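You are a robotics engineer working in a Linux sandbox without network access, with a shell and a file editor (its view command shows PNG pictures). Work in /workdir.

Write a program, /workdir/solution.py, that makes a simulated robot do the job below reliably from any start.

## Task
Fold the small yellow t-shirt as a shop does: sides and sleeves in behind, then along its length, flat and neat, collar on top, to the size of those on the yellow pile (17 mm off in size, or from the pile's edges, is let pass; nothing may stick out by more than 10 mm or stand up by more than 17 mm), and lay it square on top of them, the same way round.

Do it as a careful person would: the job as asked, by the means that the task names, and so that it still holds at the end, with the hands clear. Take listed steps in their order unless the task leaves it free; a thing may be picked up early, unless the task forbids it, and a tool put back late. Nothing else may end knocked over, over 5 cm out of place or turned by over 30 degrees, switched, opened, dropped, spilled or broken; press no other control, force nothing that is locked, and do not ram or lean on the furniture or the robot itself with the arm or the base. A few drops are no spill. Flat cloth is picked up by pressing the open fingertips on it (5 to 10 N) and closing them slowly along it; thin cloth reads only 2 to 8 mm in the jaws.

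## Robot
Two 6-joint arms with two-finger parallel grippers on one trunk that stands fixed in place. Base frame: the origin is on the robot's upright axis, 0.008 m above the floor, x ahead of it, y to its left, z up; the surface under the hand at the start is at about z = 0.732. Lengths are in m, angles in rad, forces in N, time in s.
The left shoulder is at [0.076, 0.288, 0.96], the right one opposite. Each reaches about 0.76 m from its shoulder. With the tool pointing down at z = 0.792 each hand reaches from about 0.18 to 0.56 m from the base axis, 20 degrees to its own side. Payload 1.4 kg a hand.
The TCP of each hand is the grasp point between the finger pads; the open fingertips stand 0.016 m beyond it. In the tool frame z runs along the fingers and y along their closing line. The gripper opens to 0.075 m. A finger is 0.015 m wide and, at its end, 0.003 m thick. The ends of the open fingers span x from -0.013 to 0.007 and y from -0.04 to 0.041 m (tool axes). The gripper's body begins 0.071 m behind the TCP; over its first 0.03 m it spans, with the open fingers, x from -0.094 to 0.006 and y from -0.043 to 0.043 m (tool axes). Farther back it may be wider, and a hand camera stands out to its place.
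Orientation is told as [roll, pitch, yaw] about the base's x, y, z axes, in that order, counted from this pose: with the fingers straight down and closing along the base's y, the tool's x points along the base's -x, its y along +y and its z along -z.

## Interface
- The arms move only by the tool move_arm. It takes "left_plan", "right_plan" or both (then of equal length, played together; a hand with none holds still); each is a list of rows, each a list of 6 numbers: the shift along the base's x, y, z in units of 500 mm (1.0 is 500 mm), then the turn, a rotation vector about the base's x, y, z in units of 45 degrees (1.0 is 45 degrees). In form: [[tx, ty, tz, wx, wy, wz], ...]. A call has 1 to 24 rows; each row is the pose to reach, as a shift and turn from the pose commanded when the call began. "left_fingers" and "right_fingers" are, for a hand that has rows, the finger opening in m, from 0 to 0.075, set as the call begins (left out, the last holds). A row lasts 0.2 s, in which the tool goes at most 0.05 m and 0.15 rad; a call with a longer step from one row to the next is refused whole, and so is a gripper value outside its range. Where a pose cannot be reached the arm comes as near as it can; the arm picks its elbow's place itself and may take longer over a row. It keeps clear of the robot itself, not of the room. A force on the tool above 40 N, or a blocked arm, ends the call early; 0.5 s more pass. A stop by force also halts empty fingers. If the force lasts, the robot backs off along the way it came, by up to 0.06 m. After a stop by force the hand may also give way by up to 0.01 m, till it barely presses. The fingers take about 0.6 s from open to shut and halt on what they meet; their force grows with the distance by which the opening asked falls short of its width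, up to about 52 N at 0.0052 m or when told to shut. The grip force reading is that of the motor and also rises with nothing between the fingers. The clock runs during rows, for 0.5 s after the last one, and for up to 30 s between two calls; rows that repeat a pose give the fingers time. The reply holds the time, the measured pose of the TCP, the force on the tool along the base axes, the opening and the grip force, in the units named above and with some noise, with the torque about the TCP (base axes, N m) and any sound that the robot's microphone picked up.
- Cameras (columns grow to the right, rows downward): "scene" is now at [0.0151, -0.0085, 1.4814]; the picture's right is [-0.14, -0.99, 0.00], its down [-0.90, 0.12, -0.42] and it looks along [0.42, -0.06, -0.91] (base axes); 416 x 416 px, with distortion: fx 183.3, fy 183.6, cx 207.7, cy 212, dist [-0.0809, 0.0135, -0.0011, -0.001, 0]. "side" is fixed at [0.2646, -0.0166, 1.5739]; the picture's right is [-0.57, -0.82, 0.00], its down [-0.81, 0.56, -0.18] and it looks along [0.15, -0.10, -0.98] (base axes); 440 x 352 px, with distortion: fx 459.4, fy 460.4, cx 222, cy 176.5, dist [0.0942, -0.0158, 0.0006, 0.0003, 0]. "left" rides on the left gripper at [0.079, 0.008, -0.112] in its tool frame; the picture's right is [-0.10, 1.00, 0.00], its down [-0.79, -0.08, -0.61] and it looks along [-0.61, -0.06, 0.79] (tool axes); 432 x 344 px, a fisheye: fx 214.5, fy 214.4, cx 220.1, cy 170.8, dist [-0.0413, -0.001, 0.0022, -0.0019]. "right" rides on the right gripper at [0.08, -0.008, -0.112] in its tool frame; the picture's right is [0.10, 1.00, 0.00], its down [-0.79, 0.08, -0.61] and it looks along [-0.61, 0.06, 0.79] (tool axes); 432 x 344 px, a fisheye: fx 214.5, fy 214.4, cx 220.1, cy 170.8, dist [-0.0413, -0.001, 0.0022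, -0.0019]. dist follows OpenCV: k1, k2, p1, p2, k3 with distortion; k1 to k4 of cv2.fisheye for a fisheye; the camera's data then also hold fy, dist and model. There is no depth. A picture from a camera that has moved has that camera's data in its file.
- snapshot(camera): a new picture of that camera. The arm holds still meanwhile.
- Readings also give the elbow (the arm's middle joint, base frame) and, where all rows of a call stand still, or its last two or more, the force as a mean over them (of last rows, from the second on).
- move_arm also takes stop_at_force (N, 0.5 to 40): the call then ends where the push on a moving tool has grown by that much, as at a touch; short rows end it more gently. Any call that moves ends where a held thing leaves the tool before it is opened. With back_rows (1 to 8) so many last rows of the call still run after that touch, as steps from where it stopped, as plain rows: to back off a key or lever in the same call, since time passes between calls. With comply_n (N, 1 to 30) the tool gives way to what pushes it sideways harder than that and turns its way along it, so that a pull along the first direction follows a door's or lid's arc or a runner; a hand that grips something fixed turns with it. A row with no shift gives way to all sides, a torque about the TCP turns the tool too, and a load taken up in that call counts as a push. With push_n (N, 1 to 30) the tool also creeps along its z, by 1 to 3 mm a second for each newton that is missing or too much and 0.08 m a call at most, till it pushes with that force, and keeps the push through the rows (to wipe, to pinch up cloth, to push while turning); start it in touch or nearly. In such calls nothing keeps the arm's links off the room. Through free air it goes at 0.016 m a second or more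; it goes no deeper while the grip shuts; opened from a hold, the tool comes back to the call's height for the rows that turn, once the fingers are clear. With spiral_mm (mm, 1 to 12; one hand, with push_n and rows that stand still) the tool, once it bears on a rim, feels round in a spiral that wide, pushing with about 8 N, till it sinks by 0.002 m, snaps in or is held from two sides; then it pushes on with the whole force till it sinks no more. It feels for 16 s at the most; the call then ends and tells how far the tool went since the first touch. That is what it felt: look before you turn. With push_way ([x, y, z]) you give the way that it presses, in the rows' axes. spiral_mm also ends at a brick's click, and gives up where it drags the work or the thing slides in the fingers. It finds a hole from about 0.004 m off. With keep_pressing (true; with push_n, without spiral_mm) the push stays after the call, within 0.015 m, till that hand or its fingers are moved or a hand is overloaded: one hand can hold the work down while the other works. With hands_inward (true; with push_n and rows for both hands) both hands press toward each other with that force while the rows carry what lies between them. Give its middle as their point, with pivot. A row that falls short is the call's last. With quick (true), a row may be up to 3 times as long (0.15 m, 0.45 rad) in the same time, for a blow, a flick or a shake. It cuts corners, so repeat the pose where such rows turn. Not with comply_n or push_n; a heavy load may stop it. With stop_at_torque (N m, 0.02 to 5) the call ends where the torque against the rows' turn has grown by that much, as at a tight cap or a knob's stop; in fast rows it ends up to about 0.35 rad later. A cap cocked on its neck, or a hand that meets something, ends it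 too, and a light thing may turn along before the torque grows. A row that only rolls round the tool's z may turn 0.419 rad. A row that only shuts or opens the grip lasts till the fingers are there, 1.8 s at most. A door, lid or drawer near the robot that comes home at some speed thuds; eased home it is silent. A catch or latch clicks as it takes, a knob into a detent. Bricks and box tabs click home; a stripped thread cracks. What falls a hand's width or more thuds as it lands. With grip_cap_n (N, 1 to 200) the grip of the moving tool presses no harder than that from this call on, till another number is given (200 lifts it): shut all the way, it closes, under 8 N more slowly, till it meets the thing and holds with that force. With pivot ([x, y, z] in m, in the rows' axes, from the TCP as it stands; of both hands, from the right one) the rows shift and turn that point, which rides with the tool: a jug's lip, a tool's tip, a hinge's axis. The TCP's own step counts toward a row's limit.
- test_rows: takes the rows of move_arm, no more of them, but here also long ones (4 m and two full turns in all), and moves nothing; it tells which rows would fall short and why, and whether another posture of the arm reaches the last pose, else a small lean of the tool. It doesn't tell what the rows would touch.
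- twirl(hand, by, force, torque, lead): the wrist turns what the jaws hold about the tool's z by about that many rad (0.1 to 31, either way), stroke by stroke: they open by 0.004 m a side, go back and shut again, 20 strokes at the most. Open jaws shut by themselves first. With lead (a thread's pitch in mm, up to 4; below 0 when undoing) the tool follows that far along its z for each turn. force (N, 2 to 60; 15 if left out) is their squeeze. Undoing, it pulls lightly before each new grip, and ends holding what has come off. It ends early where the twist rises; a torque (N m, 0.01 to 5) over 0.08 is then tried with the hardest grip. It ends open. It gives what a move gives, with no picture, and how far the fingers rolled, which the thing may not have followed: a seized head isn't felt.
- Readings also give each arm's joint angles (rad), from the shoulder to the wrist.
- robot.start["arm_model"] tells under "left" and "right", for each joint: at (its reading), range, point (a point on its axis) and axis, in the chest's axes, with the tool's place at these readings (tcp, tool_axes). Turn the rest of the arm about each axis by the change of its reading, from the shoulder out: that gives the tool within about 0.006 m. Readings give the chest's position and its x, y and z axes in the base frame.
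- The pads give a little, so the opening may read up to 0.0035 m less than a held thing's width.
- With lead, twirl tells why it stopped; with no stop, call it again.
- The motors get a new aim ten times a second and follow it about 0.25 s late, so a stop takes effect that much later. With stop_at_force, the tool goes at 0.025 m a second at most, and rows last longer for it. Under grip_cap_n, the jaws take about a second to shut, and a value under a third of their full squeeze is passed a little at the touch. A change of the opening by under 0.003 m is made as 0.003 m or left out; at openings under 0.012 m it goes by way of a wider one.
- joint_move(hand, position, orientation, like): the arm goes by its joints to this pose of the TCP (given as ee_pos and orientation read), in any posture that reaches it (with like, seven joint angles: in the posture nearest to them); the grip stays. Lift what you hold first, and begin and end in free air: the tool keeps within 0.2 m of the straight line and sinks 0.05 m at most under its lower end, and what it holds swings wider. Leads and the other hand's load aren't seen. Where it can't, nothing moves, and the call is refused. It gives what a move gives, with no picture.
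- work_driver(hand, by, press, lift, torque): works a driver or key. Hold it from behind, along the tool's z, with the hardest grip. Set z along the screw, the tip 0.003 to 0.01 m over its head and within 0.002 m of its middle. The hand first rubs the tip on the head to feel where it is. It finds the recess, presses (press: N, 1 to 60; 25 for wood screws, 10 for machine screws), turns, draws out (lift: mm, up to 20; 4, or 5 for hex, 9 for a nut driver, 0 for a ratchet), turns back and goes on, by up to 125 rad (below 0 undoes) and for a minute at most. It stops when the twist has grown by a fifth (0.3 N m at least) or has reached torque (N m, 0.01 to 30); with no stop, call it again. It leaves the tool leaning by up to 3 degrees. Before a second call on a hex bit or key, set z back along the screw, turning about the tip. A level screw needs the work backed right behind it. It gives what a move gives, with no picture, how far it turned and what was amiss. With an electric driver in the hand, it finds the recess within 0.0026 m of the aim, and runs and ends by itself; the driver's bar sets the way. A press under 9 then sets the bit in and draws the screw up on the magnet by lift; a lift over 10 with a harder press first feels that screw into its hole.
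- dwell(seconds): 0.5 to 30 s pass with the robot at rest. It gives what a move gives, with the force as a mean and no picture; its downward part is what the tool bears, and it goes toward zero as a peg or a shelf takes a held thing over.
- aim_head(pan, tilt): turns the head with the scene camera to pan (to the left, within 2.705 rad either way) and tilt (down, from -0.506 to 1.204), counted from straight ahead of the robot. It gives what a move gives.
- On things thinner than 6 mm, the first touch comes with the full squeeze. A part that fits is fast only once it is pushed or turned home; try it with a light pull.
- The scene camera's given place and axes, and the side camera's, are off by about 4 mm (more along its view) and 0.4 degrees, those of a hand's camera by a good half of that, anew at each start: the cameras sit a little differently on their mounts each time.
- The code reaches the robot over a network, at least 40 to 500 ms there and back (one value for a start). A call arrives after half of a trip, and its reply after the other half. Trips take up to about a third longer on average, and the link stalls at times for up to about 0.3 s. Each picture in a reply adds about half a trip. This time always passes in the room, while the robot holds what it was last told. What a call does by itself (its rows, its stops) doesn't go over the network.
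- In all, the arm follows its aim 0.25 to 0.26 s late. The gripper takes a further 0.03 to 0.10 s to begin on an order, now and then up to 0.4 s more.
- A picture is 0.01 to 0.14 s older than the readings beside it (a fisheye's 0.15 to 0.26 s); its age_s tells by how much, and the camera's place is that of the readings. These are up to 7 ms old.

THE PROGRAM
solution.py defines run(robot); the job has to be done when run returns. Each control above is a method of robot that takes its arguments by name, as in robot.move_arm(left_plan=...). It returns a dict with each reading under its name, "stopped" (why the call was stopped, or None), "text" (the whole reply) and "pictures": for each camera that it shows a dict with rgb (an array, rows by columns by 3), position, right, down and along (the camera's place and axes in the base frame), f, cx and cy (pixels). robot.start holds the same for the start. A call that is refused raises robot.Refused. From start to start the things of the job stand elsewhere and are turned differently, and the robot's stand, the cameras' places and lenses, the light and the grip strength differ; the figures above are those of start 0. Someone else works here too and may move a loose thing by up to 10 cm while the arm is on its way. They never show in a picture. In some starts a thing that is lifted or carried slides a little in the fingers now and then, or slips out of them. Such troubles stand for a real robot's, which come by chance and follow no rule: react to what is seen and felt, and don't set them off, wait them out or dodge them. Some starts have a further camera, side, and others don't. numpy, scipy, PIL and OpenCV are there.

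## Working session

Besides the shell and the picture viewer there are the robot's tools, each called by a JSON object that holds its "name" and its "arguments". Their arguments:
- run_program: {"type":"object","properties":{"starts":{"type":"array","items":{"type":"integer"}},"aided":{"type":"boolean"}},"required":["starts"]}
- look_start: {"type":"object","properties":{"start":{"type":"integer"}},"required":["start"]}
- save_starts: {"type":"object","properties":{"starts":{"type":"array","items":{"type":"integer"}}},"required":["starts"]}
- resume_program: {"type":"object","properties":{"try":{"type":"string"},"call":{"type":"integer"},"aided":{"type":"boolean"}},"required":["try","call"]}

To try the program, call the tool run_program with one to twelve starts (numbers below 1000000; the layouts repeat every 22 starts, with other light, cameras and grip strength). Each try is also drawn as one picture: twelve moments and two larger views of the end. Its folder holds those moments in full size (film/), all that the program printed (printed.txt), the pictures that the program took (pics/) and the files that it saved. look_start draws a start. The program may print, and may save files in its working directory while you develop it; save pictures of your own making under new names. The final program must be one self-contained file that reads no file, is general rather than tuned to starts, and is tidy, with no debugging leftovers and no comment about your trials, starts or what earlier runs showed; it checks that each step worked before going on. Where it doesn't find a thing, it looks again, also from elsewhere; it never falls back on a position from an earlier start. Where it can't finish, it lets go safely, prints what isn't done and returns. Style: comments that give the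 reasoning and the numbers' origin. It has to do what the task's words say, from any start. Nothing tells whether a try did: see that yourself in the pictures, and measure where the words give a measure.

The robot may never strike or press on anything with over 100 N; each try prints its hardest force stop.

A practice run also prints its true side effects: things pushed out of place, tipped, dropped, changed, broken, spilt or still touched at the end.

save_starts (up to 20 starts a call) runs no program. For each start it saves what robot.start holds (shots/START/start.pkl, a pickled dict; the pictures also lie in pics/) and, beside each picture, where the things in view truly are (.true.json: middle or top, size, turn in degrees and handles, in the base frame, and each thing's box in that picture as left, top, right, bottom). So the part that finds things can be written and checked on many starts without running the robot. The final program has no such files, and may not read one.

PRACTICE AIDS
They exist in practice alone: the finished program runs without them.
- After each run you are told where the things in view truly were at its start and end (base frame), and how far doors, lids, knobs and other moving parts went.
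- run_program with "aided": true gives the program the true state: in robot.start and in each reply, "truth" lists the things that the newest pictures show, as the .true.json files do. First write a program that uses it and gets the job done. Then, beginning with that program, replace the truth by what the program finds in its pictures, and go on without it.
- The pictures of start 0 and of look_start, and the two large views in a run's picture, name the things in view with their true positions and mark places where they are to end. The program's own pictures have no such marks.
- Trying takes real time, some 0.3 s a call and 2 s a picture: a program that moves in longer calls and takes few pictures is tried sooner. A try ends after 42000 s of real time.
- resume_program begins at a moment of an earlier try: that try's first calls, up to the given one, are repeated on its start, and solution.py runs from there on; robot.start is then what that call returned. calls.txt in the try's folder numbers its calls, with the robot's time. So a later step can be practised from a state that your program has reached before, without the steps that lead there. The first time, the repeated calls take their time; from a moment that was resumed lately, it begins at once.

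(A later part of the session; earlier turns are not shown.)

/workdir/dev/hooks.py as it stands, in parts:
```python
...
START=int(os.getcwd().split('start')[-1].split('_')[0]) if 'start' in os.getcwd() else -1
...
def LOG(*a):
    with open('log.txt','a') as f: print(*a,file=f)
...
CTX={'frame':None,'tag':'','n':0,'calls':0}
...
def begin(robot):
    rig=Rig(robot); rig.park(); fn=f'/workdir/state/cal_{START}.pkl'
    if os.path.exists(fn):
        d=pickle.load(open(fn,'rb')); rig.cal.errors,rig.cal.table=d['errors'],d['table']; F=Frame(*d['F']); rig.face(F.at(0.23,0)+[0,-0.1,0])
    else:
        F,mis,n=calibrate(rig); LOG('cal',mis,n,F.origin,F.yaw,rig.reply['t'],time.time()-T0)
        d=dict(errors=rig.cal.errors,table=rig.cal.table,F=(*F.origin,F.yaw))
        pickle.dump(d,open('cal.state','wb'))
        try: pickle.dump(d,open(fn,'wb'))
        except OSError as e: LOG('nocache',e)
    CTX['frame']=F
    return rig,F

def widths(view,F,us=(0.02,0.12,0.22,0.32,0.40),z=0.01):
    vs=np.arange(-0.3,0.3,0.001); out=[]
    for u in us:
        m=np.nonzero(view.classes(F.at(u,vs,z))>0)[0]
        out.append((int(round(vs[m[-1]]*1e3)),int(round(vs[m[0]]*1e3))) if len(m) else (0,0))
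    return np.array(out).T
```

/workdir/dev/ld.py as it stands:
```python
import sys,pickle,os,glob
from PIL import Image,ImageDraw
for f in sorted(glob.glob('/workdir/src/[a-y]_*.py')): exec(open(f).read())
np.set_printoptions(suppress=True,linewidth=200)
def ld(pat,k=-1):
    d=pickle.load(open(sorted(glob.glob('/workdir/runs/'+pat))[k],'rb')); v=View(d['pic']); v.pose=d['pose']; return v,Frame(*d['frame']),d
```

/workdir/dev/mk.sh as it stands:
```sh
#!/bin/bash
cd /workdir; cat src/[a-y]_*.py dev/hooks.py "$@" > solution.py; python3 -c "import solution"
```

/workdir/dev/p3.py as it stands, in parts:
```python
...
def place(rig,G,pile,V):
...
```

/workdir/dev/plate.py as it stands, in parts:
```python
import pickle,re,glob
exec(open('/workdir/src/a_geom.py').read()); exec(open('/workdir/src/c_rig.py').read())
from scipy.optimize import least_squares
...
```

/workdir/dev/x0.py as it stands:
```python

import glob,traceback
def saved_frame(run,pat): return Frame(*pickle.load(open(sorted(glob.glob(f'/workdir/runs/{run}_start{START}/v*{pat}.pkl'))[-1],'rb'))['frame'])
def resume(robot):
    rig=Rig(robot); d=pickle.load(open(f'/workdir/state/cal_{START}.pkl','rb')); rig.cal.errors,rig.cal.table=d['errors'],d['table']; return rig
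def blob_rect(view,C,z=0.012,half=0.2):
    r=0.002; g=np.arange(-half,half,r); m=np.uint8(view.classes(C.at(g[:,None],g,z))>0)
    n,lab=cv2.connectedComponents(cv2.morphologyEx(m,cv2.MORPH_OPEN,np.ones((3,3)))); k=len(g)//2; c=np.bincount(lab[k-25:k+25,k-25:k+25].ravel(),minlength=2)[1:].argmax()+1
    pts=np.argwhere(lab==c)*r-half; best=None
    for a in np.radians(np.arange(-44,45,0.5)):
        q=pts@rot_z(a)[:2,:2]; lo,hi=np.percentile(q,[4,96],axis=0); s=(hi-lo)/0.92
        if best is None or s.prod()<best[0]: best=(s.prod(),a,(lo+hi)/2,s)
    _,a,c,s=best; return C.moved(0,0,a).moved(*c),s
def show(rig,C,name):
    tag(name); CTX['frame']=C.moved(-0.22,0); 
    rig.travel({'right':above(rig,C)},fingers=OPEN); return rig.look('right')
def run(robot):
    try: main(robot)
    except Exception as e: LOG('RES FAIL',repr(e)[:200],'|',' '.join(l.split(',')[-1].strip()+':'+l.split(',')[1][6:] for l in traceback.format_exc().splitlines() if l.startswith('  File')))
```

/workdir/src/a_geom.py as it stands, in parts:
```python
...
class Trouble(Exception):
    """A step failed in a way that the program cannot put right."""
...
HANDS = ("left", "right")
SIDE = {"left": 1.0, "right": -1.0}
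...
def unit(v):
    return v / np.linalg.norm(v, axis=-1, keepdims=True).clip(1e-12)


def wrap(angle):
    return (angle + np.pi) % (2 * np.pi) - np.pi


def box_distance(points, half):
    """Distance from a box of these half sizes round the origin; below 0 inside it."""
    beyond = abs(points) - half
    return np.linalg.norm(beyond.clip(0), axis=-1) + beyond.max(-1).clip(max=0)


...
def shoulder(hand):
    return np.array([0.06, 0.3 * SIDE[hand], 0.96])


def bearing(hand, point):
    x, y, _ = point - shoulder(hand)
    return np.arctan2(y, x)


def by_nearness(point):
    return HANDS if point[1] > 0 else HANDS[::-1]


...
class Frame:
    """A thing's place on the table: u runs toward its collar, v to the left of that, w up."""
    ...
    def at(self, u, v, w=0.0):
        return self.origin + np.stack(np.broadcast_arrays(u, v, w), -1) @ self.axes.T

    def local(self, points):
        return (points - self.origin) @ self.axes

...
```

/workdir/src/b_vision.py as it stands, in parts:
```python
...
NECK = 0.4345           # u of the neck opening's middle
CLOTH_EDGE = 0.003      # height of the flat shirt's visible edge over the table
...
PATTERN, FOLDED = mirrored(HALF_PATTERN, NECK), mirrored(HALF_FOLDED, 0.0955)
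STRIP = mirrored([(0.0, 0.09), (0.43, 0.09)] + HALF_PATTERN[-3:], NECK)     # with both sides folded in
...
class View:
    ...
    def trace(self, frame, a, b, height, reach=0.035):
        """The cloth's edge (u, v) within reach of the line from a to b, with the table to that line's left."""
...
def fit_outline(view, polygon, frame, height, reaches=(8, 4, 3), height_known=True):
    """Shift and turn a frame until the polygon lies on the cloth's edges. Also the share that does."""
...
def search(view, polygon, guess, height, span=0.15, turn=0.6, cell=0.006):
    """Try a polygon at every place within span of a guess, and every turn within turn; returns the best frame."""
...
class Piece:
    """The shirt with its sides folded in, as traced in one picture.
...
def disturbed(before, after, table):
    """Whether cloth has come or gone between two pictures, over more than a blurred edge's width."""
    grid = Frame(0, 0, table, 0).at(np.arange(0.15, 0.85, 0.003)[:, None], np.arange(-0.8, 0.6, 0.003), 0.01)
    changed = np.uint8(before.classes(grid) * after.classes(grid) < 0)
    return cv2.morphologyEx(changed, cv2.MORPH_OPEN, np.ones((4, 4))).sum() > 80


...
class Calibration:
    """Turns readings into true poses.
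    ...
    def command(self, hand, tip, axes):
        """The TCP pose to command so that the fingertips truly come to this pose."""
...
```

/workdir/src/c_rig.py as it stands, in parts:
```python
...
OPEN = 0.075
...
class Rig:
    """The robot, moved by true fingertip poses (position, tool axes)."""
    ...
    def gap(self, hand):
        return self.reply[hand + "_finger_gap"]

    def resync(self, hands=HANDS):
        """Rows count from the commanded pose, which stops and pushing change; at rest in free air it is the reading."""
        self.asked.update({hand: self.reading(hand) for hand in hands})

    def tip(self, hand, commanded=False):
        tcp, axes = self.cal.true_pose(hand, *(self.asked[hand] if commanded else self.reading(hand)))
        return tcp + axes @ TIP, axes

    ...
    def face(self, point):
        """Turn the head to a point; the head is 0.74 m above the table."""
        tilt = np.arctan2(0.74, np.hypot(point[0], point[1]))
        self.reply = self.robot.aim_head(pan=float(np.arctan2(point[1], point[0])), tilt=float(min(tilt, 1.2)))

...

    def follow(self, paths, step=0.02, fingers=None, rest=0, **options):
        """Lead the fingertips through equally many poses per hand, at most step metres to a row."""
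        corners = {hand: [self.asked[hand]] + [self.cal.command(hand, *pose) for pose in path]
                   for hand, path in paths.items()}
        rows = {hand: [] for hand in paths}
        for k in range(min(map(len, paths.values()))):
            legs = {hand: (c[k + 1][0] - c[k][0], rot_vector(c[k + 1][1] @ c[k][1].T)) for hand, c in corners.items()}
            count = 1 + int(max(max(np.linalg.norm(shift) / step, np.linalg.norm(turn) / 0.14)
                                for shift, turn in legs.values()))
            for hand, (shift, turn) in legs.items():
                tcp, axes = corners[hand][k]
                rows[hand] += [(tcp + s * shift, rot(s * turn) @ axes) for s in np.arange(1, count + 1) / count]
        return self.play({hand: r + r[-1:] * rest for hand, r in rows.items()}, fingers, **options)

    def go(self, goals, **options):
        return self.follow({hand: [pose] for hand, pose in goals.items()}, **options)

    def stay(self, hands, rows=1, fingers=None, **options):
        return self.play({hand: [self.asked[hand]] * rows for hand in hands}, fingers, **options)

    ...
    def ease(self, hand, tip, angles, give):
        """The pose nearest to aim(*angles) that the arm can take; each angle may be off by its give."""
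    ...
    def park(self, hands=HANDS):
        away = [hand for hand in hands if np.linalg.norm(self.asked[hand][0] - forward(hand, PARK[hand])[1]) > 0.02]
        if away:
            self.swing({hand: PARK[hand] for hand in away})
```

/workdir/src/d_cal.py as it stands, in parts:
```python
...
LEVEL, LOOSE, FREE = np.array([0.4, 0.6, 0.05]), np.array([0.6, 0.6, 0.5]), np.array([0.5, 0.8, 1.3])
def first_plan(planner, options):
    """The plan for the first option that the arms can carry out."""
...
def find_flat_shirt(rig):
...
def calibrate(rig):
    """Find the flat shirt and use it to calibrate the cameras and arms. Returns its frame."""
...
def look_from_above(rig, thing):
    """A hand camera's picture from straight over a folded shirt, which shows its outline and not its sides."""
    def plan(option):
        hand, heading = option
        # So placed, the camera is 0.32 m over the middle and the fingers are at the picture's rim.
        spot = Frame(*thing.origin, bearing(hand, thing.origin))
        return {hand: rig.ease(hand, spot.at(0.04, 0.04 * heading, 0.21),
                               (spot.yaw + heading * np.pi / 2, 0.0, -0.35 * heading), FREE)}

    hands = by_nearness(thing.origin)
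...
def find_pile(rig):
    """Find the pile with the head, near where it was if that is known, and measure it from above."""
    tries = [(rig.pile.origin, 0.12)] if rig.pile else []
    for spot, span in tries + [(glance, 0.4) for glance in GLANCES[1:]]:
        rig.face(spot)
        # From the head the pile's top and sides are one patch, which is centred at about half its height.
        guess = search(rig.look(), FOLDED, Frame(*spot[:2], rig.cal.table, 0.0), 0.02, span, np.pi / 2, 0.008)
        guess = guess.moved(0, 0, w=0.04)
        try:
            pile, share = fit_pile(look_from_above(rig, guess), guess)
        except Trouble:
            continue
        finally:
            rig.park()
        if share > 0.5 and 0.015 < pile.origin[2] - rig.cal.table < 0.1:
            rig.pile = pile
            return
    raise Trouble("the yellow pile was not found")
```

```bash
cd /workdir && python3 - <<'EOF'
s=open('src/d_cal.py').read()
s=s.replace('''        # So placed, the camera is 0.32 m over the middle and the fingers are at the picture's rim.
        spot = Frame(*thing.origin, bearing(hand, thing.origin))
        return {hand: rig.ease(hand, spot.at(0.04, 0.04 * heading, 0.21),
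                               (spot.yaw + heading * np.pi / 2, 0.0, -0.35 * heading), FREE)}
''','''        # So placed, the camera has the shirt's width just between the fingers and the picture's rim.
        spot = Frame(*thing.origin, wrap(2 * thing.yaw) / 2)
        return {hand: rig.ease(hand, spot.at(0.04, 0.02 * heading, 0.215),
                               (spot.yaw + heading * np.pi / 2, -0.03, -0.4 * heading), FREE)}
''').replace("if share > 0.5 and 0.015","if share > 0.78 and 0.015")
open('src/d_cal.py','w').write(s)
s=open('src/c_rig.py').read()
s=s.replace('''    def follow(self, paths, step=0.02, fingers=None, rest=0, **options):
        """Lead the fingertips through equally many poses per hand, at most step metres to a row."""
        corners = {hand: [self.asked[hand]] + [self.cal.command(hand, *pose) for pose in path]
                   for hand, path in paths.items()}
        rows = {hand: [] for hand in paths}
        for k in range(min(map(len, paths.values()))):''','''    def follow(self, path, step=0.02, fingers=None, rest=0, **options):
        """Lead the fingertips through a list of {hand: pose}, at most step metres to a row."""
        corners = {hand: [self.asked[hand]] + [self.cal.command(hand, *poses[hand]) for poses in path]
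                   for hand in path[0]}
        rows = {hand: [] for hand in corners}
        for k in range(len(path)):''').replace("return self.follow({hand: [pose] for hand, pose in goals.items()}, **options)","return self.follow([goals], **options)")
open('src/c_rig.py','w').write(s)
EOF
cat > src/e_hand.py <<'EOF'


# ---------------------------------------------------------------------------
# Handling cloth
# ---------------------------------------------------------------------------

TRIES = 4
PRESS = {"push_n": 5, "push_way": [0, 0, -1]}       # with the joints' friction that makes 7 to 10 N
SHOVE = {"push_n": 4, "push_way": [0, 0, -1]}
SHOVE_LAG = 0.008
SHOVE_SPREAD = 0.006


def holding(rig, hands):
    """Two layers of this cloth read 1.5 mm in the jaws, empty jaws 0."""
    return all(rig.gap(hand) > 0.0008 for hand in hands)


def rise(rig, goals, **options):
    """Lift the hands after they have pressed, which has left their commanded poses unknown."""
    rig.resync(goals)
    rig.go(goals, step=0.015, **options)
    rig.resync(goals)


def approach(rig, view, over, opening):
    """Bring the hands over the cloth; False if things no longer lie as in the picture that was planned on."""
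    rig.travel(over, fingers=opening)
    if disturbed(view, rig.look(), rig.cal.table):
        print("Something has been moved; looking again.")
        rig.park()
        return False
    return True


def pinch(rig, view, over, down, lifted, opening):
    """Press the open fingertips on the cloth, close them and lift it a little. False: no hold, arms parked."""
    if not approach(rig, view, over, opening):
        return False
    rig.go(down)
    rig.stay(down, 5, **PRESS)
    rig.stay(down, 3, fingers=0.0, **PRESS)
    if holding(rig, down):
        rise(rig, lifted)
        if holding(rig, down):
            return True
    print("A pinch missed; looking again.")
    rig.resync(down)
    rig.stay(down, fingers=opening)
    rise(rig, over)
    rig.park()
    return False


def plan_shove(rig, start, goal, spots):
    """Poses that slide cloth from one frame to another under fingertips at spots {hand: (u, v, heading, pitch)}."""
    shift, turn = (goal.origin - start.origin) * [1, 1, 0], goal.yaw - start.yaw
    shift = shift + SHOVE_LAG * unit(shift) * (len(spots) > 1)

    def poses(s, height, give):
        frame = Frame(*(start.origin + s * shift), start.yaw + s * turn)
        return {hand: rig.ease(hand, frame.at(u, v + np.sign(v) * SHOVE_SPREAD * (s > 0), height), (frame.yaw + heading, pitch, 0.0), give)
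                for hand, (u, v, heading, pitch) in spots.items()}

    exact = np.array([0.02, 0.7, 0.02])
    path = [poses(s, 0.015, exact) for s in np.linspace(0, 1, 4 + int(abs(turn) / 0.12))]
    return [poses(0, 0.08, LOOSE)] + path + [poses(1, 0.08, LOOSE)]


def plan_two_hand_shove(rig, start, goal, us, v):
    """Both hands lean in from the sides, so that they fit next to each other."""
    return first_plan(lambda u: plan_shove(rig, start, goal, {
        hand: (u, SIDE[hand] * v, -SIDE[hand] * np.pi / 2, 0.65) for hand in HANDS}), us)


def shove(rig, view, plan):
    """Cloth grips the fingertips and itself better than the table, so under a light press it slides as one piece."""
    if approach(rig, view, plan[0], OPEN):
        rig.go(plan[1])
        rig.stay(plan[1], 7, **SHOVE)
        rig.follow(plan[2:-1], step=0.015, rest=1, **SHOVE)
        rise(rig, plan[-1])
        rig.park()
EOF
cat > src/f_fold.py <<'EOF'


# ---------------------------------------------------------------------------
# Folding
# ---------------------------------------------------------------------------

WIDTH, LENGTH = 0.181, 0.219
SLEEVE_SLANT = 0.55
CUFF = np.array([0.311, 0.245])
SP = dict(op=0.04, line=0.0945, du=0.012, um=0.012, k=0.5, hend=0.016, a1=0.15, sweep=0.04, op2=0.022, step=0.045, rho1=0.5, zs=0.0)
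CP = dict(op=0.044, inset=0.021, h0=1.0, h1=2.0, k=0.45, hend=0.03, a1=0.2, sweep=0.03, op2=0.022, draw=0.11, allow=0.03)


def cuff_point(depth):
    return CUFF + depth * np.array([np.sin(SLEEVE_SLANT), -np.cos(SLEEVE_SLANT)])


def sleeve_pose(rig, hand, shirt, side, place, height, s, give):
    heading = shirt.yaw + side * (SLEEVE_SLANT - (SLEEVE_SLANT + SP["rho1"]) * s)
    return {hand: rig.ease(hand, shirt.at(place[0], side * place[1], height),
                           (heading, 0.45 + 0.1 * s, side * SP["a1"] * s), give)}


def plan_sleeve(rig, hand, shirt, side, line, floor):
    grip, held = cuff_point(SP["op"] / 2 - 0.004), cuff_point(SP["op"] - 0.004)
    radius, low = held[1] - line, floor + SP["hend"]

    def pose(*where):
        return sleeve_pose(rig, hand, shirt, side, *where)

    take = [pose(grip, 0.07, 0, FREE), pose(grip, 0.008, 0, LEVEL), pose(grip, 0.022, 0, LOOSE)]
    arc = []
    for s in np.linspace(0.15, 1, 14):
        over = (1 - np.cos(np.pi * s)) / 2
        end = held + [SP["du"] * over + SP["um"] * np.interp(over, [0.4, 0.88, 1], [0, 1, 0]), -2 * radius * over]
        arc.append(pose(end, SP["k"] * 0.125 * np.sin(np.pi * s) + low * s, s, LOOSE))
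    off = end - SP["sweep"] * np.array([np.sin(SP["rho1"]), np.cos(SP["rho1"])])
    return take, arc, [pose(off, low + SP["zs"], 1, LOOSE), pose(off, low + 0.03, 1, LOOSE), pose(end, low + 0.08, 1, FREE)]


def fold_side(rig, view, shirt, outline, side, line, floor):
    """Carry one cuff over the back, which takes that side along. False if nothing was picked up."""
    hands = by_nearness([0, side])
    take, arc, leave = first_plan(lambda hand: plan_sleeve(rig, hand, shirt, side, line, floor), hands)
    hand, = take[0]
    if not pinch(rig, view, *take, SP["op"]):
        return False
    moved, share = fit_outline(rig.look(), outline, shirt, CLOTH_EDGE)
    NOTE("pinched", side, hand, round(rig.gap(hand) * 1e3, 1), (shirt.local(moved.at(0.33, side * 0.21))[:2] - [0.33, side * 0.21]) * 1e3, np.degrees(moved.yaw - shirt.yaw), share * 100, moved.local(rig.tip(hand)[0]) * 1e3)
    _, arc, leave = first_plan(lambda frame: plan_sleeve(rig, hand, frame, side, line, floor), [moved, shirt])
    rig.follow(arc, step=SP["step"], **({"quick": True} if SP["step"] > 0.05 else {}))
    if not holding(rig, [hand]):
        print("The cuff slipped out.")
    rig.stay([hand], fingers=SP["op2"])
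    rig.follow(leave[:2], step=0.012)
    rig.go(leave[2], step=0.03)
    rig.park()
    return moved


def within_reach(rig, shirt):
    try:
        for side in (-1, 1):
            first_plan(lambda hand: plan_sleeve(rig, hand, shirt.moved(0.012, 0.0), side, SP["line"], 0.0), by_nearness([0, side]))
        return True
    except Trouble:
        return False


def fold_sides(rig):
    for _ in range(TRIES + 2):
        shirt, view = find_flat_shirt(rig)
        TAG("side", shirt)
        if not within_reach(rig, shirt):
            goal = shirt.moved(*(0.06 * unit(shirt.local(np.array([0.2, 0.0, 0.0]))[:2])))
            shove(rig, view, plan_two_hand_shove(rig, shirt, goal, (0.08, 0.12), 0.11))
            continue
        moved = fold_side(rig, view, shirt, PATTERN, -1, SP["line"], 0.0)
        if moved:
            break
    else:
        raise Trouble("the right sleeve could not be picked up")
    shirt = moved
    half = np.vstack([PATTERN[:13], STRIP[-2:]])
    for _ in range(TRIES):
        view = rig.look()
        shirt, share = fit_outline(view, PATTERN[:13], search(view, half, shirt, CLOTH_EDGE), CLOTH_EDGE)
        TAG("side2", shirt)
        edge = view.trace(shirt, (0.41, -0.09), (0.01, -0.09), CLOTH_EDGE)
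        NOTE("edge", -1e3 * np.interp([0.02, 0.12, 0.22, 0.32, 0.40], *edge[::-1].T), share * 100, moved.local(shirt.at(0.33, 0))[:2] * 1e3)
        outline = np.vstack([PATTERN[:13], edge[::6], [(-0.002, edge[-1, 1])]])
        moved = fold_side(rig, view, shirt, outline, 1, SP["line"], 0.006)
        if moved:
            return moved
    raise Trouble("the left sleeve could not be picked up")


def find_strip(rig, guess):
    """The shirt with both sides folded in, in a frame that puts its neck where the pattern has it."""
    TAG("strip", guess)
    view = rig.look()
    strip = Piece(view, search(view, STRIP, guess, 0.008), 0.0, 0.445, 0.008)
    neck = strip.far[abs(strip.far[:, 1]) < 0.022, 0]
    if len(neck) < 3:
        raise Trouble("the collar can't be made out")
    strip = Piece(view, strip.frame.moved(np.median(neck) - NECK - 0.001, 0.0), 0.0, 0.445, 0.008)
    NOTE("strip", strip.widths * 1e3, *[SIDE[h] * 1e3 * np.interp([0.02, 0.12, 0.22, 0.32, 0.40], *strip.sides[h][::int(SIDE[h])].T) for h in HANDS], guess.local(strip.frame.at(0.42, 0))[:2] * 1e3)
    return strip


def shoulder_poses(rig, strip, us, v, height, s, give):
    heading = CP["h0"] + (CP["h1"] - CP["h0"]) * min(1.0, 2 * s)
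    return {hand: rig.ease(hand, strip.at(u, SIDE[hand] * v, height),
                           (strip.yaw - SIDE[hand] * heading, 0.65, -SIDE[hand] * CP["a1"] * s), give)
            for hand, u in zip(HANDS, us + np.zeros(2))}


def work_place(rig, strip):
    """The nearest place for the strip at which both hands reach its shoulders."""
    def check(place):
        shoulder_poses(rig, place, 0.432 if place is not strip else 0.421, 0.07, 0.012, 0, LEVEL)
        shoulder_poses(rig, place, 0.04, 0.07, 0.03, 1, LOOSE)
        if np.min(box_distance(rig.pile.local(place.at(np.linspace(0, 0.45, 10), 0))[:, :2], 0.1)) < 0.13:
            raise Trouble("the pile lies too close to the shirt")
        return place

    shifts = [(x, y, 0.0) for x in np.arange(-0.2, 0.11, 0.01) for y in np.arange(-0.3, 0.31, 0.02)]
    places = [Frame(*(strip.origin + shift), strip.yaw) for shift in sorted(shifts, key=np.linalg.norm)]
    # Nearer than this the hem would hang over the table's edge or lie under the beam.
    places.sort(key=lambda place: round(max(0.0, 0.235 - place.origin[0]), 2))
    return first_plan(check, [strip] + [p for p in places if all(
        np.linalg.norm((p.at(0.43, 0.07 * SIDE[hand]) - shoulder(hand))[:2]) < 0.655 for hand in HANDS)])


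def fold_length(rig, frame):
    """Take both shoulders and lay the collar half back over the hem half, which brings the front up."""
    for _ in range(TRIES + 2):
        strip = find_strip(rig, frame)
        frame = work_place(rig, strip.frame)
        TAG("len", strip.frame)
        if frame is not strip.frame:
            NOTE("shove", (frame.origin - strip.frame.origin) * 1e3, frame.origin * 1e3)
            shove(rig, strip.view, plan_two_hand_shove(rig, strip.frame, frame, (0.22, 0.19, 0.16, 0.13, 0.1, 0.26), 0.066))
            continue
        v = strip.widths[1] / 2 - CP["inset"]
        edges = np.interp([v, -v], *strip.far[::-1, ::-1].T).clip(0.41, 0.445)
        grips = edges - (CP["op"] / 2 - 0.003) * np.sin(CP["h0"])
        take = [shoulder_poses(rig, frame, grips, v + 0.02, 0.07, 0, FREE),
                shoulder_poses(rig, frame, grips, v, 0.012, 0, LEVEL),
                shoulder_poses(rig, frame, grips, v, 0.03, 0.05, LOOSE)]
        if not pinch(rig, strip.view, *take, CP["op"]):
            continue
        NOTE("shoulders", edges * 1e3, [round(rig.gap(h) * 1e3, 1) for h in HANDS])
        rig.follow([shoulder_poses(rig, frame, grips + 0.01 * s, v, CP["draw"] * s, 0.25 * s, FREE) for s in (0.6, 1.0)], step=0.03)
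        hem = rig.look().trace(frame, (0.06, -0.07), (0.06, 0.07), 0.006, 0.06)
        drawn = np.median(hem[:, 0])
        frame, skew = frame.moved(drawn, 0.0), (grips - grips.mean())
        start = grips.mean() + 0.01 - drawn
        end = 2 * (0.447 - LENGTH) - CP["allow"] - (edges.mean() - 0.038)
        path = [shoulder_poses(rig, frame, start + (end - start) * np.sin(a) + skew * (1 - np.sin(a)), v,
                               CP["hend"] + (CP["draw"] - CP["hend"]) * np.cos(a), 0.25 + 0.75 * np.sin(a), FREE if a < 0.5 else LOOSE)
                for a in np.linspace(0.15, np.pi / 2, 11)]
        leave = [shoulder_poses(rig, frame, end - CP["sweep"] * np.sin(CP["h1"]), v - CP["sweep"] * np.cos(CP["h1"]), CP["hend"] + z, 1, LOOSE) for z in (0.0, 0.03)]
        rig.follow(path, step=0.045)
        TAG("cend", frame.moved(0.315, 0, np.pi))
        fold = rig.look().trace(frame, (0.2, 0.06), (0.2, -0.06), 0.014)
        NOTE("drawn", drawn * 1e3, end * 1e3, "fold", np.median(fold[:, 0]) * 1e3 if len(fold) else 0, len(fold))
        rig.stay(HANDS, fingers=CP["op2"])
        rig.follow(leave, step=0.012)
        rig.go(shoulder_poses(rig, frame, end + 0.04, v + 0.03, 0.13, 1, FREE), step=0.03)
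        rig.park()
        return frame.moved(0.2 - LENGTH / 2, 0.0, np.pi)
    raise Trouble("the shoulders could not be picked up")
EOF
cat > src/g_place.py <<'EOF'


# ---------------------------------------------------------------------------
# Laying the folded shirt on the pile
# ---------------------------------------------------------------------------

DP = dict(a=0.3, op=0.05, out=0.008, u=0.004, vend=-0.06, zend=0.015, top=0.075, a1=0.3, op2=0.03, sweep=0.03)
BESIDE = 0.24


def measure_packet(view, guess):
    """The folded shirt, in a frame at its middle; size runs from the fold to the collar's points."""
    packet = Piece(view, search(view, FOLDED * 1.03, guess, 0.012, turn=0.7), -LENGTH / 2, LENGTH / 2, 0.012)
    if min(len(packet.near), len(packet.far)) < 8:
        raise Trouble("the folded shirt's ends can't be made out")
    near, far = np.median(packet.near[:, 0]), np.sort(packet.far[:, 0])[-2]
    length = far - near
    packet = Piece(view, packet.frame.moved((near + far) / 2, 0.0), -length / 2, length / 2, 0.012)
    packet.length = length
    NOTE("packet", length * 1e3, packet.widths * 1e3, guess.local(packet.frame.origin)[:2] * 1e3, np.degrees(wrap(packet.frame.yaw - guess.yaw)))
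    return packet


def plan_twist(rig, start, goal):
    """One hand presses on the middle, its wrist rolling evenly about its rest."""
    def plan(option):
        share, hand, turn = option
        end = Frame(*(start.origin + share * (goal.origin - start.origin)), start.yaw + turn)
        # While it turns, its corners sweep a circle that has to clear the pile.
        if abs(turn) > 0.5 and share > 0 and np.linalg.norm((end.origin - rig.pile.origin)[:2]) < 0.28:
            raise Trouble("the pile is in the way")
        heading = bearing(hand, (start.origin + end.origin) / 2) - start.yaw - turn / 2
        return end, plan_shove(rig, start, end, {hand: (0.0, 0.0, heading, 0.0)})

    turn = wrap(goal.yaw - start.yaw)
    return first_plan(plan, [(share, hand, turn * part) for part in (1.0, 0.5) for share in (1.0, 0.7, 0.4, 0.0) for hand in HANDS[::-1]])


def bring_beside_pile(rig, frame):
    for _ in range(TRIES + 2):
        TAG("turn", frame.moved(-0.22, 0))
        packet = measure_packet(rig.look(), frame)
        u, v, _ = rig.pile.local(packet.frame.origin)
        if abs(u) < 0.015 and BESIDE - 0.012 < v < BESIDE + 0.08 and abs(wrap(packet.frame.yaw - rig.pile.yaw)) < 0.09:
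            return packet
        goal = Frame(*rig.pile.at(0.0, BESIDE + 0.005)[:2], rig.cal.table, rig.pile.yaw)
        frame, plan = plan_twist(rig, packet.frame, goal)
        shove(rig, packet.view, plan)
    raise Trouble("the folded shirt could not be brought beside the pile")


def lay_on_pile(rig, frame):
    def pose(frame, v, height, lean=DP["a"], give=np.array([0.1, 0.7, 0.1])):
        return {"right": rig.ease("right", frame.at(DP["u"], v, height), (frame.yaw, 0.0, lean), give)}

    pile = rig.pile
    rig.face(pile.at(0.0, BESIDE))
    for _ in range(TRIES):
        packet = bring_beside_pile(rig, frame)
        frame = packet.frame
        TAG("packet", frame.moved(-0.22, 0))
        close = measure_packet(look_from_above(rig, frame), frame)
        v = -packet.widths.mean() / 2 + DP["op"] / 2 * np.cos(DP["a"]) - DP["out"]
        if not pinch(rig, packet.view, pose(frame, v, 0.09), pose(frame, v, 0.02), pose(frame, v, 0.03), DP["op"]):
            continue
        NOTE("side grip", round(rig.gap("right") * 1e3, 1))
        TAG("drag", pile.moved(-0.22, 0))
        e, top = DP["vend"], DP["top"]
        rig.follow([pose(pile, v, w, a) for v, w, a in ((0.14, 0.025, DP["a"]), (0.08, 0.05, DP["a"]), (0.03, 0.85 * top, DP["a1"]), (e + 0.035, top, DP["a1"]), (e + 0.012, 0.055, DP["a1"]), (e, DP["zend"], DP["a1"]))])
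        rig.stay(["right"], fingers=DP["op2"])
        rig.follow([pose(pile, e - DP["sweep"], DP["zend"], DP["a1"]), pose(pile, e - DP["sweep"], 0.08)], step=0.015)
        TAG("laid", pile.moved(-0.22, 0))
        look_from_above(rig, pile)
        rig.park()
        rig.look()
        return
    raise Trouble("the folded shirt could not be picked up")
EOF
python3 - <<'EOF'
s=open('/workdir/dev/hooks.py').read()
s=s[:s.index('def widths')]
s=s.replace("F,mis,n=calibrate(rig); LOG('cal',mis,n,","F=calibrate(rig); LOG('cal',")
s+='''
import glob,traceback
def fmt(x):
    if isinstance(x,np.ndarray): return '['+' '.join(str(int(round(v))) if np.isfinite(v) else 'nan' for v in x.ravel())+']'
    if isinstance(x,(float,np.floating)): return '%.1f'%x if abs(x)<30 else '%.0f'%x
    return str(x)
def NOTE(*a): LOG('RES',*map(fmt,a))
def TAG(t,F=None):
    CTX['tag']=t
    if F is not None: CTX['frame']=F
_print=print
def print(*a,**k):
    if 'file' not in k: LOG('RES SAY',*a)
    else: _print(*a,**k)
def saved_frame(run,pat,k=-1): return Frame(*pickle.load(open(sorted(glob.glob(f'/workdir/runs/{run}_start{START}/v*{pat}.pkl'))[k],'rb'))['frame'])
def resume(robot):
    rig=Rig(robot); d=pickle.load(open(f'/workdir/state/cal_{START}.pkl','rb')); rig.cal.errors,rig.cal.table=d['errors'],d['table']; return rig
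def run(robot):
    for k,v in globals().get('VAR',{}).get(START,{}).items():
        if isinstance(v,dict): globals()[k].update(v)
        else: globals()[k]=v
    try: main(robot)
    except Exception as e: LOG('RES FAIL',repr(e)[:200],'|',' '.join(l.split(',')[-1].strip()[3:]+':'+l.split(',')[1][6:] for l in traceback.format_exc().splitlines() if l.startswith('  File')))
def main(robot):
    rig,F=begin(robot); TAG('pile'); find_pile(rig); NOTE('pile',rig.pile.origin*1e3,np.degrees(rig.pile.yaw))
    lay_on_pile(rig,fold_length(rig,fold_sides(rig)))
'''
open('/workdir/dev/hooks.py','w').write(s)
EOF
cat > dev/feas.py <<'EOF'
exec(open('/workdir/dev/ld.py').read())
import time
class R0(Rig):
    def __init__(s): s.cal=Calibration(); s.pile=None
    def travel(s,*a,**k): pass
    def look(s,h): return h
L=pickle.load(open('/workdir/state/lay.pkl','rb'))
def T(f):
    try: return f()
    except Trouble as e: return 'NO:'+str(e)[-22:]
for s in range(22):
    F,P=[Frame(*f) for f in L[s]]; rig=R0(); rig.cal.table=F.origin[2]; rig.pile=P; t=time.time(); o=[s,T(lambda:look_from_above(rig,P))[:1]]
    for k in range(3):
        if within_reach(rig,F): break
        G=F.moved(*(0.06*unit(F.local(np.array([0.2,0,0]))[:2]))); o.append(T(lambda:plan_two_hand_shove(rig,F,G,(0.08,0.12),0.11) and 'pull')); F=G
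    W=T(lambda:work_place(rig,F))
    if isinstance(W,str): print(o,W); continue
    o+=[(W.origin-F.origin)[:2].round(2),W.origin[:2].round(2),T(lambda:F.local(plan_two_hand_shove(rig,F,W,(0.22,0.19,0.16,0.13,0.1,0.26),0.066)[1]['left'][0])[0].round(2))]
    C=W.moved(0.06+0.09,0,np.pi); goal=Frame(*P.at(0,0.245)[:2],F.origin[2],P.yaw)
    for k in range(3):
        r=T(lambda:plan_twist(rig,C,goal))
        if isinstance(r,str): o.append(r); break
        C=r[0]; o+=[list(r[1][0])[0][0],P.local(C.origin)[:2].round(2)]
        if np.allclose(C.origin,goal.origin) and abs(wrap(C.yaw-P.yaw))<.01: break
    o.append(T(lambda:look_from_above(rig,goal))[:8]); o.append(T(lambda:[rig.ease('right',P.at(0,v,z),(P.yaw,0,0.3),np.array([.1,.7,.1])) for v,z in((0.25,-0.02),(0.17,0.05),(0.03,0.07),(-0.09,0.08),(-0.09,0.015))] and 'ok'))
    print(*o,round(time.time()-t,1))
EOF
python3 dev/feas.py
```

```text
0 r [0. 0.] [ 0.26 -0.07] 0.22 r [-0.05  0.3 ] r [-0.    0.24] right ok 0.4
1 r pull [-0.05 -0.04] [0.19 0.03] 0.22 r [-0.21  0.25] r [0.   0.25] left ok 4.0
2 r [0. 0.] [0.26 0.06] 0.22 r [-0.02  0.31] r [0.   0.25] right ok 0.4
3 r [0. 0.] [0.24 0.04] 0.22 r [0.03 0.31] r [-0.    0.25] right ok 0.3
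4 r [0. 0.] [ 0.2  -0.02] 0.22 r [0.   0.31] r [-0.    0.24] right ok 0.1
5 r [0. 0.] [ 0.22 -0.03] 0.22 r [0.02 0.31] r [0.   0.24] right ok 0.3
6 r pull pull [-0.04 -0.04] [ 0.21 -0.  ] 0.22 r [-0.08  0.29] r [0.   0.24] right ok 4.1
7 r [ 0.01 -0.14] [ 0.24 -0.01] 0.22 r [0.09 0.27] r [0.   0.24] right ok 0.7
8 r [0. 0.] [0.24 0.05] 0.22 r [0.02 0.31] r [0.   0.24] right ok 0.3
9 r [0. 0.] [0.18 0.06] 0.22 r [-0.04  0.3 ] r [-0.    0.24] right ok 0.1
10 r pull pull [-0.01 -0.12] [ 0.22 -0.11] 0.22 r [-0.04  0.26] r [-0.    0.25] right ok 3.5
11 r [0. 0.] [ 0.21 -0.02] 0.22 r [0.03 0.29] r [-0.    0.24] right ok 0.2
12 r pull [0. 0.] [ 0.25 -0.05] 0.22 r [0.02 0.31] r [0.   0.24] right ok 0.9
13 r [-0.03  0.1 ] [0.23 0.11] 0.22 r [-0.12  0.31] r [-0.    0.24] right ok 0.4
14 r [-0.05 -0.02] [ 0.24 -0.09] 0.22 r [-0.03  0.3 ] r [0.   0.25] right ok 0.9
15 r pull [0.  0.1] [0.23 0.07] 0.22 r [-0.1   0.33] r [0.   0.25] right ok 0.8
16 r [0. 0.] [0.21 0.13] 0.22 r [-0.02  0.3 ] r [-0.    0.24] right ok 0.3
17 r [0. 0.] [0.23 0.11] 0.22 r [-0.03  0.31] r [0.   0.25] right ok 0.5
18 r [-0.03 -0.12] [ 0.24 -0.07] 0.22 r [0.05 0.31] r [-0.    0.24] right ok 0.5
19 r [0. 0.] [0.22 0.01] 0.22 r [-0.07  0.3 ] r [0.   0.24] right ok 0.1
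20 r [ 0.   -0.22] [ 0.23 -0.02] 0.22 r [-0.04  0.29] r [0.   0.25] right ok 1.2
21 r [-0.02  0.02] [0.24 0.15] 0.22 r [-0.01  0.33] r [-0.    0.24] right ok 0.7
```

```bash
cd /workdir && cat > dev/v.py <<'EOF'
VAR={1:dict(SP=dict(um=0.022)),
 4:dict(SP=dict(k=0.7),DP=dict(a1=0.8)),
 7:dict(SP=dict(um=0.022,du=0.006),CP=dict(draw=0.08)),
 9:dict(SP=dict(zs=-0.004,sweep=0.05),DP=dict(a1=0.8,sweep=0.02)),
 11:dict(SP=dict(op2=0.012),CP=dict(op2=0.012),DP=dict(op=0.04)),
 12:dict(SP=dict(op=0.03,sweep=0.03),CP=dict(op=0.036)),
 13:dict(SP=dict(a1=0.6),CP=dict(a1=0.6)),
 15:dict(SP=dict(um=0.03,du=0.012),CP=dict(draw=0.14))}
EOF
dev/mk.sh dev/v.py
```

```text
(no output)
```

{"name": "run_program", "arguments": {"starts": [0,1,4,6,7,9,10,11,12,13,15,20], "aided": true}}

```text
start 0: the program ran to its end; ended at 57 s after 27 calls; force stops 0; side effects: none; picture: runs/029_start0/film.png
truly, at the start (base frame, m): small yellow t-shirt middle [0.489, -0.038, 0.734], its own corners (two of the hem, then the upper outer ends) [[0.285, -0.237, 0.733], [0.235, 0.092, 0.734], [0.564, 0.229, 0.735], [0.641, -0.27, 0.735]], the middle of its top edge [0.689, -0.007, 0.733], 100% lying open; folded yellow t-shirt middle [0.349, -0.512, 0.763], turned -117.0 degrees; folded yellow t-shirt middle [0.358, -0.51, 0.742], turned -119.0 degrees
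truly, at the end (base frame, m): small yellow t-shirt middle [0.493, -0.02, 0.737], its own corners (two of the hem, then the upper outer ends) [[0.336, -0.219, 0.733], [0.246, 0.087, 0.734], [0.583, 0.211, 0.734], [0.609, 0.02, 0.753]], the middle of its top edge [0.691, -0.033, 0.733], 80% lying open; folded yellow t-shirt middle [0.349, -0.512, 0.763], turned -117.0 degrees; folded yellow t-shirt middle [0.358, -0.51, 0.742], turned -119.0 degrees

start 1: the program ran to its end; ended at 164 s after 73 calls; force stops 0; side effects: none; picture: runs/029_start1/film.png
truly, at the start (base frame, m): small yellow t-shirt middle [0.501, 0.154, 0.733], its own corners (two of the hem, then the upper outer ends) [[0.296, -0.044, 0.733], [0.248, 0.285, 0.733], [0.578, 0.42, 0.734], [0.651, -0.079, 0.734]], the middle of its top edge [0.702, 0.183, 0.733], 100% lying open; folded yellow t-shirt middle [0.5, -0.231, 0.762], turned -101.0 degrees; folded yellow t-shirt middle [0.508, -0.226, 0.741], turned -104.0 degrees
truly, at the end (base frame, m): small yellow t-shirt middle [0.34, 0.028, 0.744], its own corners (two of the hem, then the upper outer ends) [[0.258, -0.012, 0.701], [0.256, 0.174, 0.733], [0.345, 0.056, 0.736], [0.305, 0.077, 0.749]], the middle of its top edge [0.259, -0.011, 0.744], 28% lying open

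start 4: the program ran to its end; ended at 158 s after 73 calls; force stops 0; side effects: none; picture: runs/029_start4/film.png
truly, at the start (base frame, m): small yellow t-shirt middle [0.431, -0.02, 0.745], its own corners (two of the hem, then the upper outer ends) [[0.196, -0.182, 0.744], [0.203, 0.151, 0.744], [0.55, 0.229, 0.744], [0.54, -0.275, 0.745]], the middle of its top edge [0.634, -0.025, 0.744], 100% lying open; folded yellow t-shirt middle [0.369, -0.49, 0.773], turned -87.0 degrees; folded yellow t-shirt middle [0.381, -0.483, 0.752], turned -90.0 degrees
truly, at the end (base frame, m): small yellow t-shirt middle [0.365, -0.023, 0.754], its own corners (two of the hem, then the upper outer ends) [[0.275, -0.152, 0.759], [0.294, 0.118, 0.745], [0.362, -0.002, 0.747], [0.333, 0.011, 0.758]], the middle of its top edge [0.261, -0.02, 0.75], 32% lying open; folded yellow t-shirt middle [0.369, -0.49, 0.773], turned -87.0 degrees; folded yellow t-shirt middle [0.381, -0.483, 0.752], turned -90.0 degrees

start 6: the program ran to its end; ended at 241 s after 118 calls; force stops 0; side effects: none; picture: runs/029_start6/film.png
truly, at the start (base frame, m): small yellow t-shirt middle [0.57, 0.146, 0.737], its own corners (two of the hem, then the upper outer ends) [[0.367, -0.055, 0.736], [0.315, 0.274, 0.737], [0.643, 0.413, 0.737], [0.722, -0.085, 0.737]], the middle of its top edge [0.77, 0.178, 0.736], 100% lying open
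truly, at the end (base frame, m): small yellow t-shirt middle [0.551, -0.219, 0.773], its own corners (two of the hem, then the upper outer ends) [[0.523, -0.054, 0.741], [0.659, -0.146, 0.736], [0.602, -0.247, 0.777], [0.58, -0.182, 0.751]], the middle of its top edge [0.661, -0.276, 0.778], 36% lying open

start 7: the program ran to its end; ended at 157 s after 71 calls; force stops 0; side effects: none; picture: runs/029_start7/film.png
truly, at the start (base frame, m): small yellow t-shirt middle [0.46, 0.137, 0.745], its own corners (two of the hem, then the upper outer ends) [[0.234, -0.038, 0.745], [0.221, 0.295, 0.745], [0.564, 0.394, 0.746], [0.584, -0.11, 0.746]], the middle of its top edge [0.662, 0.145, 0.745], 100% lying open; folded yellow t-shirt middle [0.431, -0.325, 0.774], turned -55.0 degrees; folded yellow t-shirt middle [0.437, -0.315, 0.753], turned -57.0 degrees
truly, at the end (base frame, m): small yellow t-shirt middle [0.47, 0.137, 0.751], its own corners (two of the hem, then the upper outer ends) [[0.29, -0.021, 0.745], [0.284, 0.286, 0.745], [0.59, 0.082, 0.765], [0.578, 0.183, 0.762]], the middle of its top edge [0.662, 0.145, 0.745], 57% lying open

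start 9: the program ran to its end; ended at 180 s after 87 calls; force stops 0; side effects: none; picture: runs/029_start9/film.png
truly, at the start (base frame, m): small yellow t-shirt middle [0.408, 0.053, 0.738], its own corners (two of the hem, then the upper outer ends) [[0.171, -0.105, 0.737], [0.183, 0.227, 0.737], [0.532, 0.301, 0.738], [0.513, -0.203, 0.738]], the middle of its top edge [0.611, 0.045, 0.737], 100% lying open; folded yellow t-shirt middle [0.388, -0.402, 0.766], turned -98.0 degrees; folded yellow t-shirt middle [0.398, -0.404, 0.745], turned -101.0 degrees
truly, at the end (base frame, m): small yellow t-shirt middle [0.392, -0.38, 0.789], its own corners (two of the hem, then the upper outer ends) [[0.454, -0.248, 0.737], [0.422, -0.456, 0.778], [0.381, -0.392, 0.782], [0.424, -0.429, 0.793]], the middle of its top edge [0.492, -0.395, 0.786], 28% lying open; folded yellow t-shirt middle [0.388, -0.402, 0.766], turned -98.0 degrees; folded yellow t-shirt middle [0.398, -0.404, 0.745], turned -101.0 degrees

start 10: the program ran to its end; ended at 263 s after 94 calls; force stops 0; side effects: none; picture: runs/029_start10/film.png
truly, at the start (base frame, m): small yellow t-shirt middle [0.538, 0.174, 0.741], its own corners (two of the hem, then the upper outer ends) [[0.399, -0.075, 0.74], [0.258, 0.227, 0.741], [0.535, 0.451, 0.741], [0.749, -0.006, 0.741]], the middle of its top edge [0.722, 0.26, 0.74], 100% lying open; folded yellow t-shirt middle [0.432, -0.294, 0.77], turned -81.0 degrees; folded yellow t-shirt middle [0.441, -0.29, 0.748], turned -83.0 degrees
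truly, at the end (base frame, m): small yellow t-shirt middle [0.434, 0.123, 0.746], its own corners (two of the hem, then the upper outer ends) [[0.264, -0.041, 0.745], [0.201, 0.174, 0.74], [0.568, 0.129, 0.76], [0.52, 0.213, 0.756]], the middle of its top edge [0.603, 0.219, 0.74], 55% lying open

start 11: the program ran to its end; ended at 137 s after 73 calls; force stops 0; side effects: none; picture: runs/029_start11/film.png
truly, at the start (base frame, m): small yellow t-shirt middle [0.441, -0.026, 0.735], its own corners (two of the hem, then the upper outer ends) [[0.208, -0.191, 0.735], [0.211, 0.142, 0.735], [0.558, 0.225, 0.736], [0.554, -0.279, 0.736]], the middle of its top edge [0.644, -0.028, 0.735], 100% lying open; folded yellow t-shirt middle [0.302, -0.443, 0.764], turned -85.0 degrees; folded yellow t-shirt middle [0.314, -0.433, 0.743], turned -88.0 degrees
truly, at the end (base frame, m): small yellow t-shirt middle [0.276, -0.18, 0.745], its own corners (two of the hem, then the upper outer ends) [[0.306, -0.024, 0.736], [0.4, -0.255, 0.741], [0.243, -0.173, 0.738], [0.321, -0.214, 0.746]], the middle of its top edge [0.378, -0.168, 0.74], 31% lying open; folded yellow t-shirt middle [0.302, -0.443, 0.764], turned -85.0 degrees; folded yellow t-shirt middle [0.314, -0.433, 0.743], turned -88.0 degrees

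start 12: the program ran to its end; ended at 209 s after 103 calls; force stops 0; side effects: none; picture: runs/029_start12/film.png
truly, at the start (base frame, m): small yellow t-shirt middle [0.52, -0.101, 0.738], its own corners (two of the hem, then the upper outer ends) [[0.285, -0.263, 0.738], [0.292, 0.07, 0.738], [0.64, 0.149, 0.739], [0.629, -0.355, 0.738]], the middle of its top edge [0.723, -0.105, 0.737], 100% lying open; folded yellow t-shirt middle [0.384, -0.537, 0.767], turned -82.0 degrees; folded yellow t-shirt middle [0.394, -0.53, 0.746], turned -85.0 degrees
truly, at the end (base frame, m): small yellow t-shirt middle [0.364, -0.216, 0.749], its own corners (two of the hem, then the upper outer ends) [[0.451, -0.134, 0.743], [0.476, -0.248, 0.741], [0.37, -0.206, 0.74], [0.386, -0.231, 0.745]], the middle of its top edge [0.46, -0.195, 0.742], 27% lying open; folded yellow t-shirt middle [0.384, -0.537, 0.767], turned -82.0 degrees; folded yellow t-shirt middle [0.394, -0.53, 0.746], turned -85.0 degrees

start 13: the program ran to its end; ended at 265 s after 119 calls; force stops 0; side effects: none; picture: runs/029_start13/film.png
truly, at the start (base frame, m): small yellow t-shirt middle [0.483, -0.062, 0.75], its own corners (two of the hem, then the upper outer ends) [[0.211, -0.15, 0.75], [0.313, 0.167, 0.75], [0.669, 0.144, 0.751], [0.515, -0.337, 0.751]], the middle of its top edge [0.676, -0.124, 0.75], 100% lying open; folded yellow t-shirt middle [0.396, -0.555, 0.779], turned -128.0 degrees; folded yellow t-shirt middle [0.405, -0.553, 0.758], turned -131.0 degrees
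truly, at the end (base frame, m): small yellow t-shirt middle [0.423, -0.525, 0.795], its own corners (two of the hem, then the upper outer ends) [[0.528, -0.567, 0.792], [0.443, -0.637, 0.795], [0.448, -0.517, 0.795], [0.434, -0.568, 0.799]], the middle of its top edge [0.498, -0.597, 0.798], 28% lying open; folded yellow t-shirt middle [0.395, -0.556, 0.779], turned -129.0 degrees; folded yellow t-shirt middle [0.405, -0.553, 0.758], turned -131.0 degrees

start 15: the program ran to its end; ended at 53 s after 27 calls; force stops 0; side effects: none; picture: runs/029_start15/film.png
truly, at the start (base frame, m): small yellow t-shirt middle [0.507, -0.111, 0.736], its own corners (two of the hem, then the upper outer ends) [[0.248, -0.232, 0.735], [0.31, 0.096, 0.735], [0.667, 0.115, 0.736], [0.572, -0.381, 0.736]], the middle of its top edge [0.706, -0.149, 0.735], 100% lying open; folded yellow t-shirt middle [0.356, -0.585, 0.764], turned -126.0 degrees; folded yellow t-shirt middle [0.365, -0.582, 0.743], turned -129.0 degrees
truly, at the end (base frame, m): small yellow t-shirt middle [0.518, -0.091, 0.738], its own corners (two of the hem, then the upper outer ends) [[0.313, -0.233, 0.735], [0.316, 0.09, 0.735], [0.675, 0.098, 0.735], [0.644, -0.094, 0.75]], the middle of its top edge [0.699, -0.168, 0.735], 80% lying open; folded yellow t-shirt middle [0.356, -0.585, 0.764], turned -126.0 degrees; folded yellow t-shirt middle [0.365, -0.582, 0.743], turned -129.0 degrees

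start 20: the program ran to its end; ended at 171 s after 77 calls; force stops 0; side effects: none; picture: runs/029_start20/film.png
truly, at the start (base frame, m): small yellow t-shirt middle [0.46, 0.221, 0.74], its own corners (two of the hem, then the upper outer ends) [[0.242, 0.037, 0.739], [0.217, 0.369, 0.739], [0.555, 0.482, 0.74], [0.594, -0.021, 0.74]], the middle of its top edge [0.662, 0.237, 0.739], 100% lying open; folded yellow t-shirt middle [0.497, -0.31, 0.768], turned -80.0 degrees; folded yellow t-shirt middle [0.507, -0.305, 0.747], turned -83.0 degrees
truly, at the end (base frame, m): small yellow t-shirt middle [0.46, 0.221, 0.74], its own corners (two of the hem, then the upper outer ends) [[0.242, 0.037, 0.739], [0.217, 0.369, 0.739], [0.555, 0.482, 0.74], [0.594, -0.021, 0.74]], the middle of its top edge [0.662, 0.237, 0.739], 100% lying open
```

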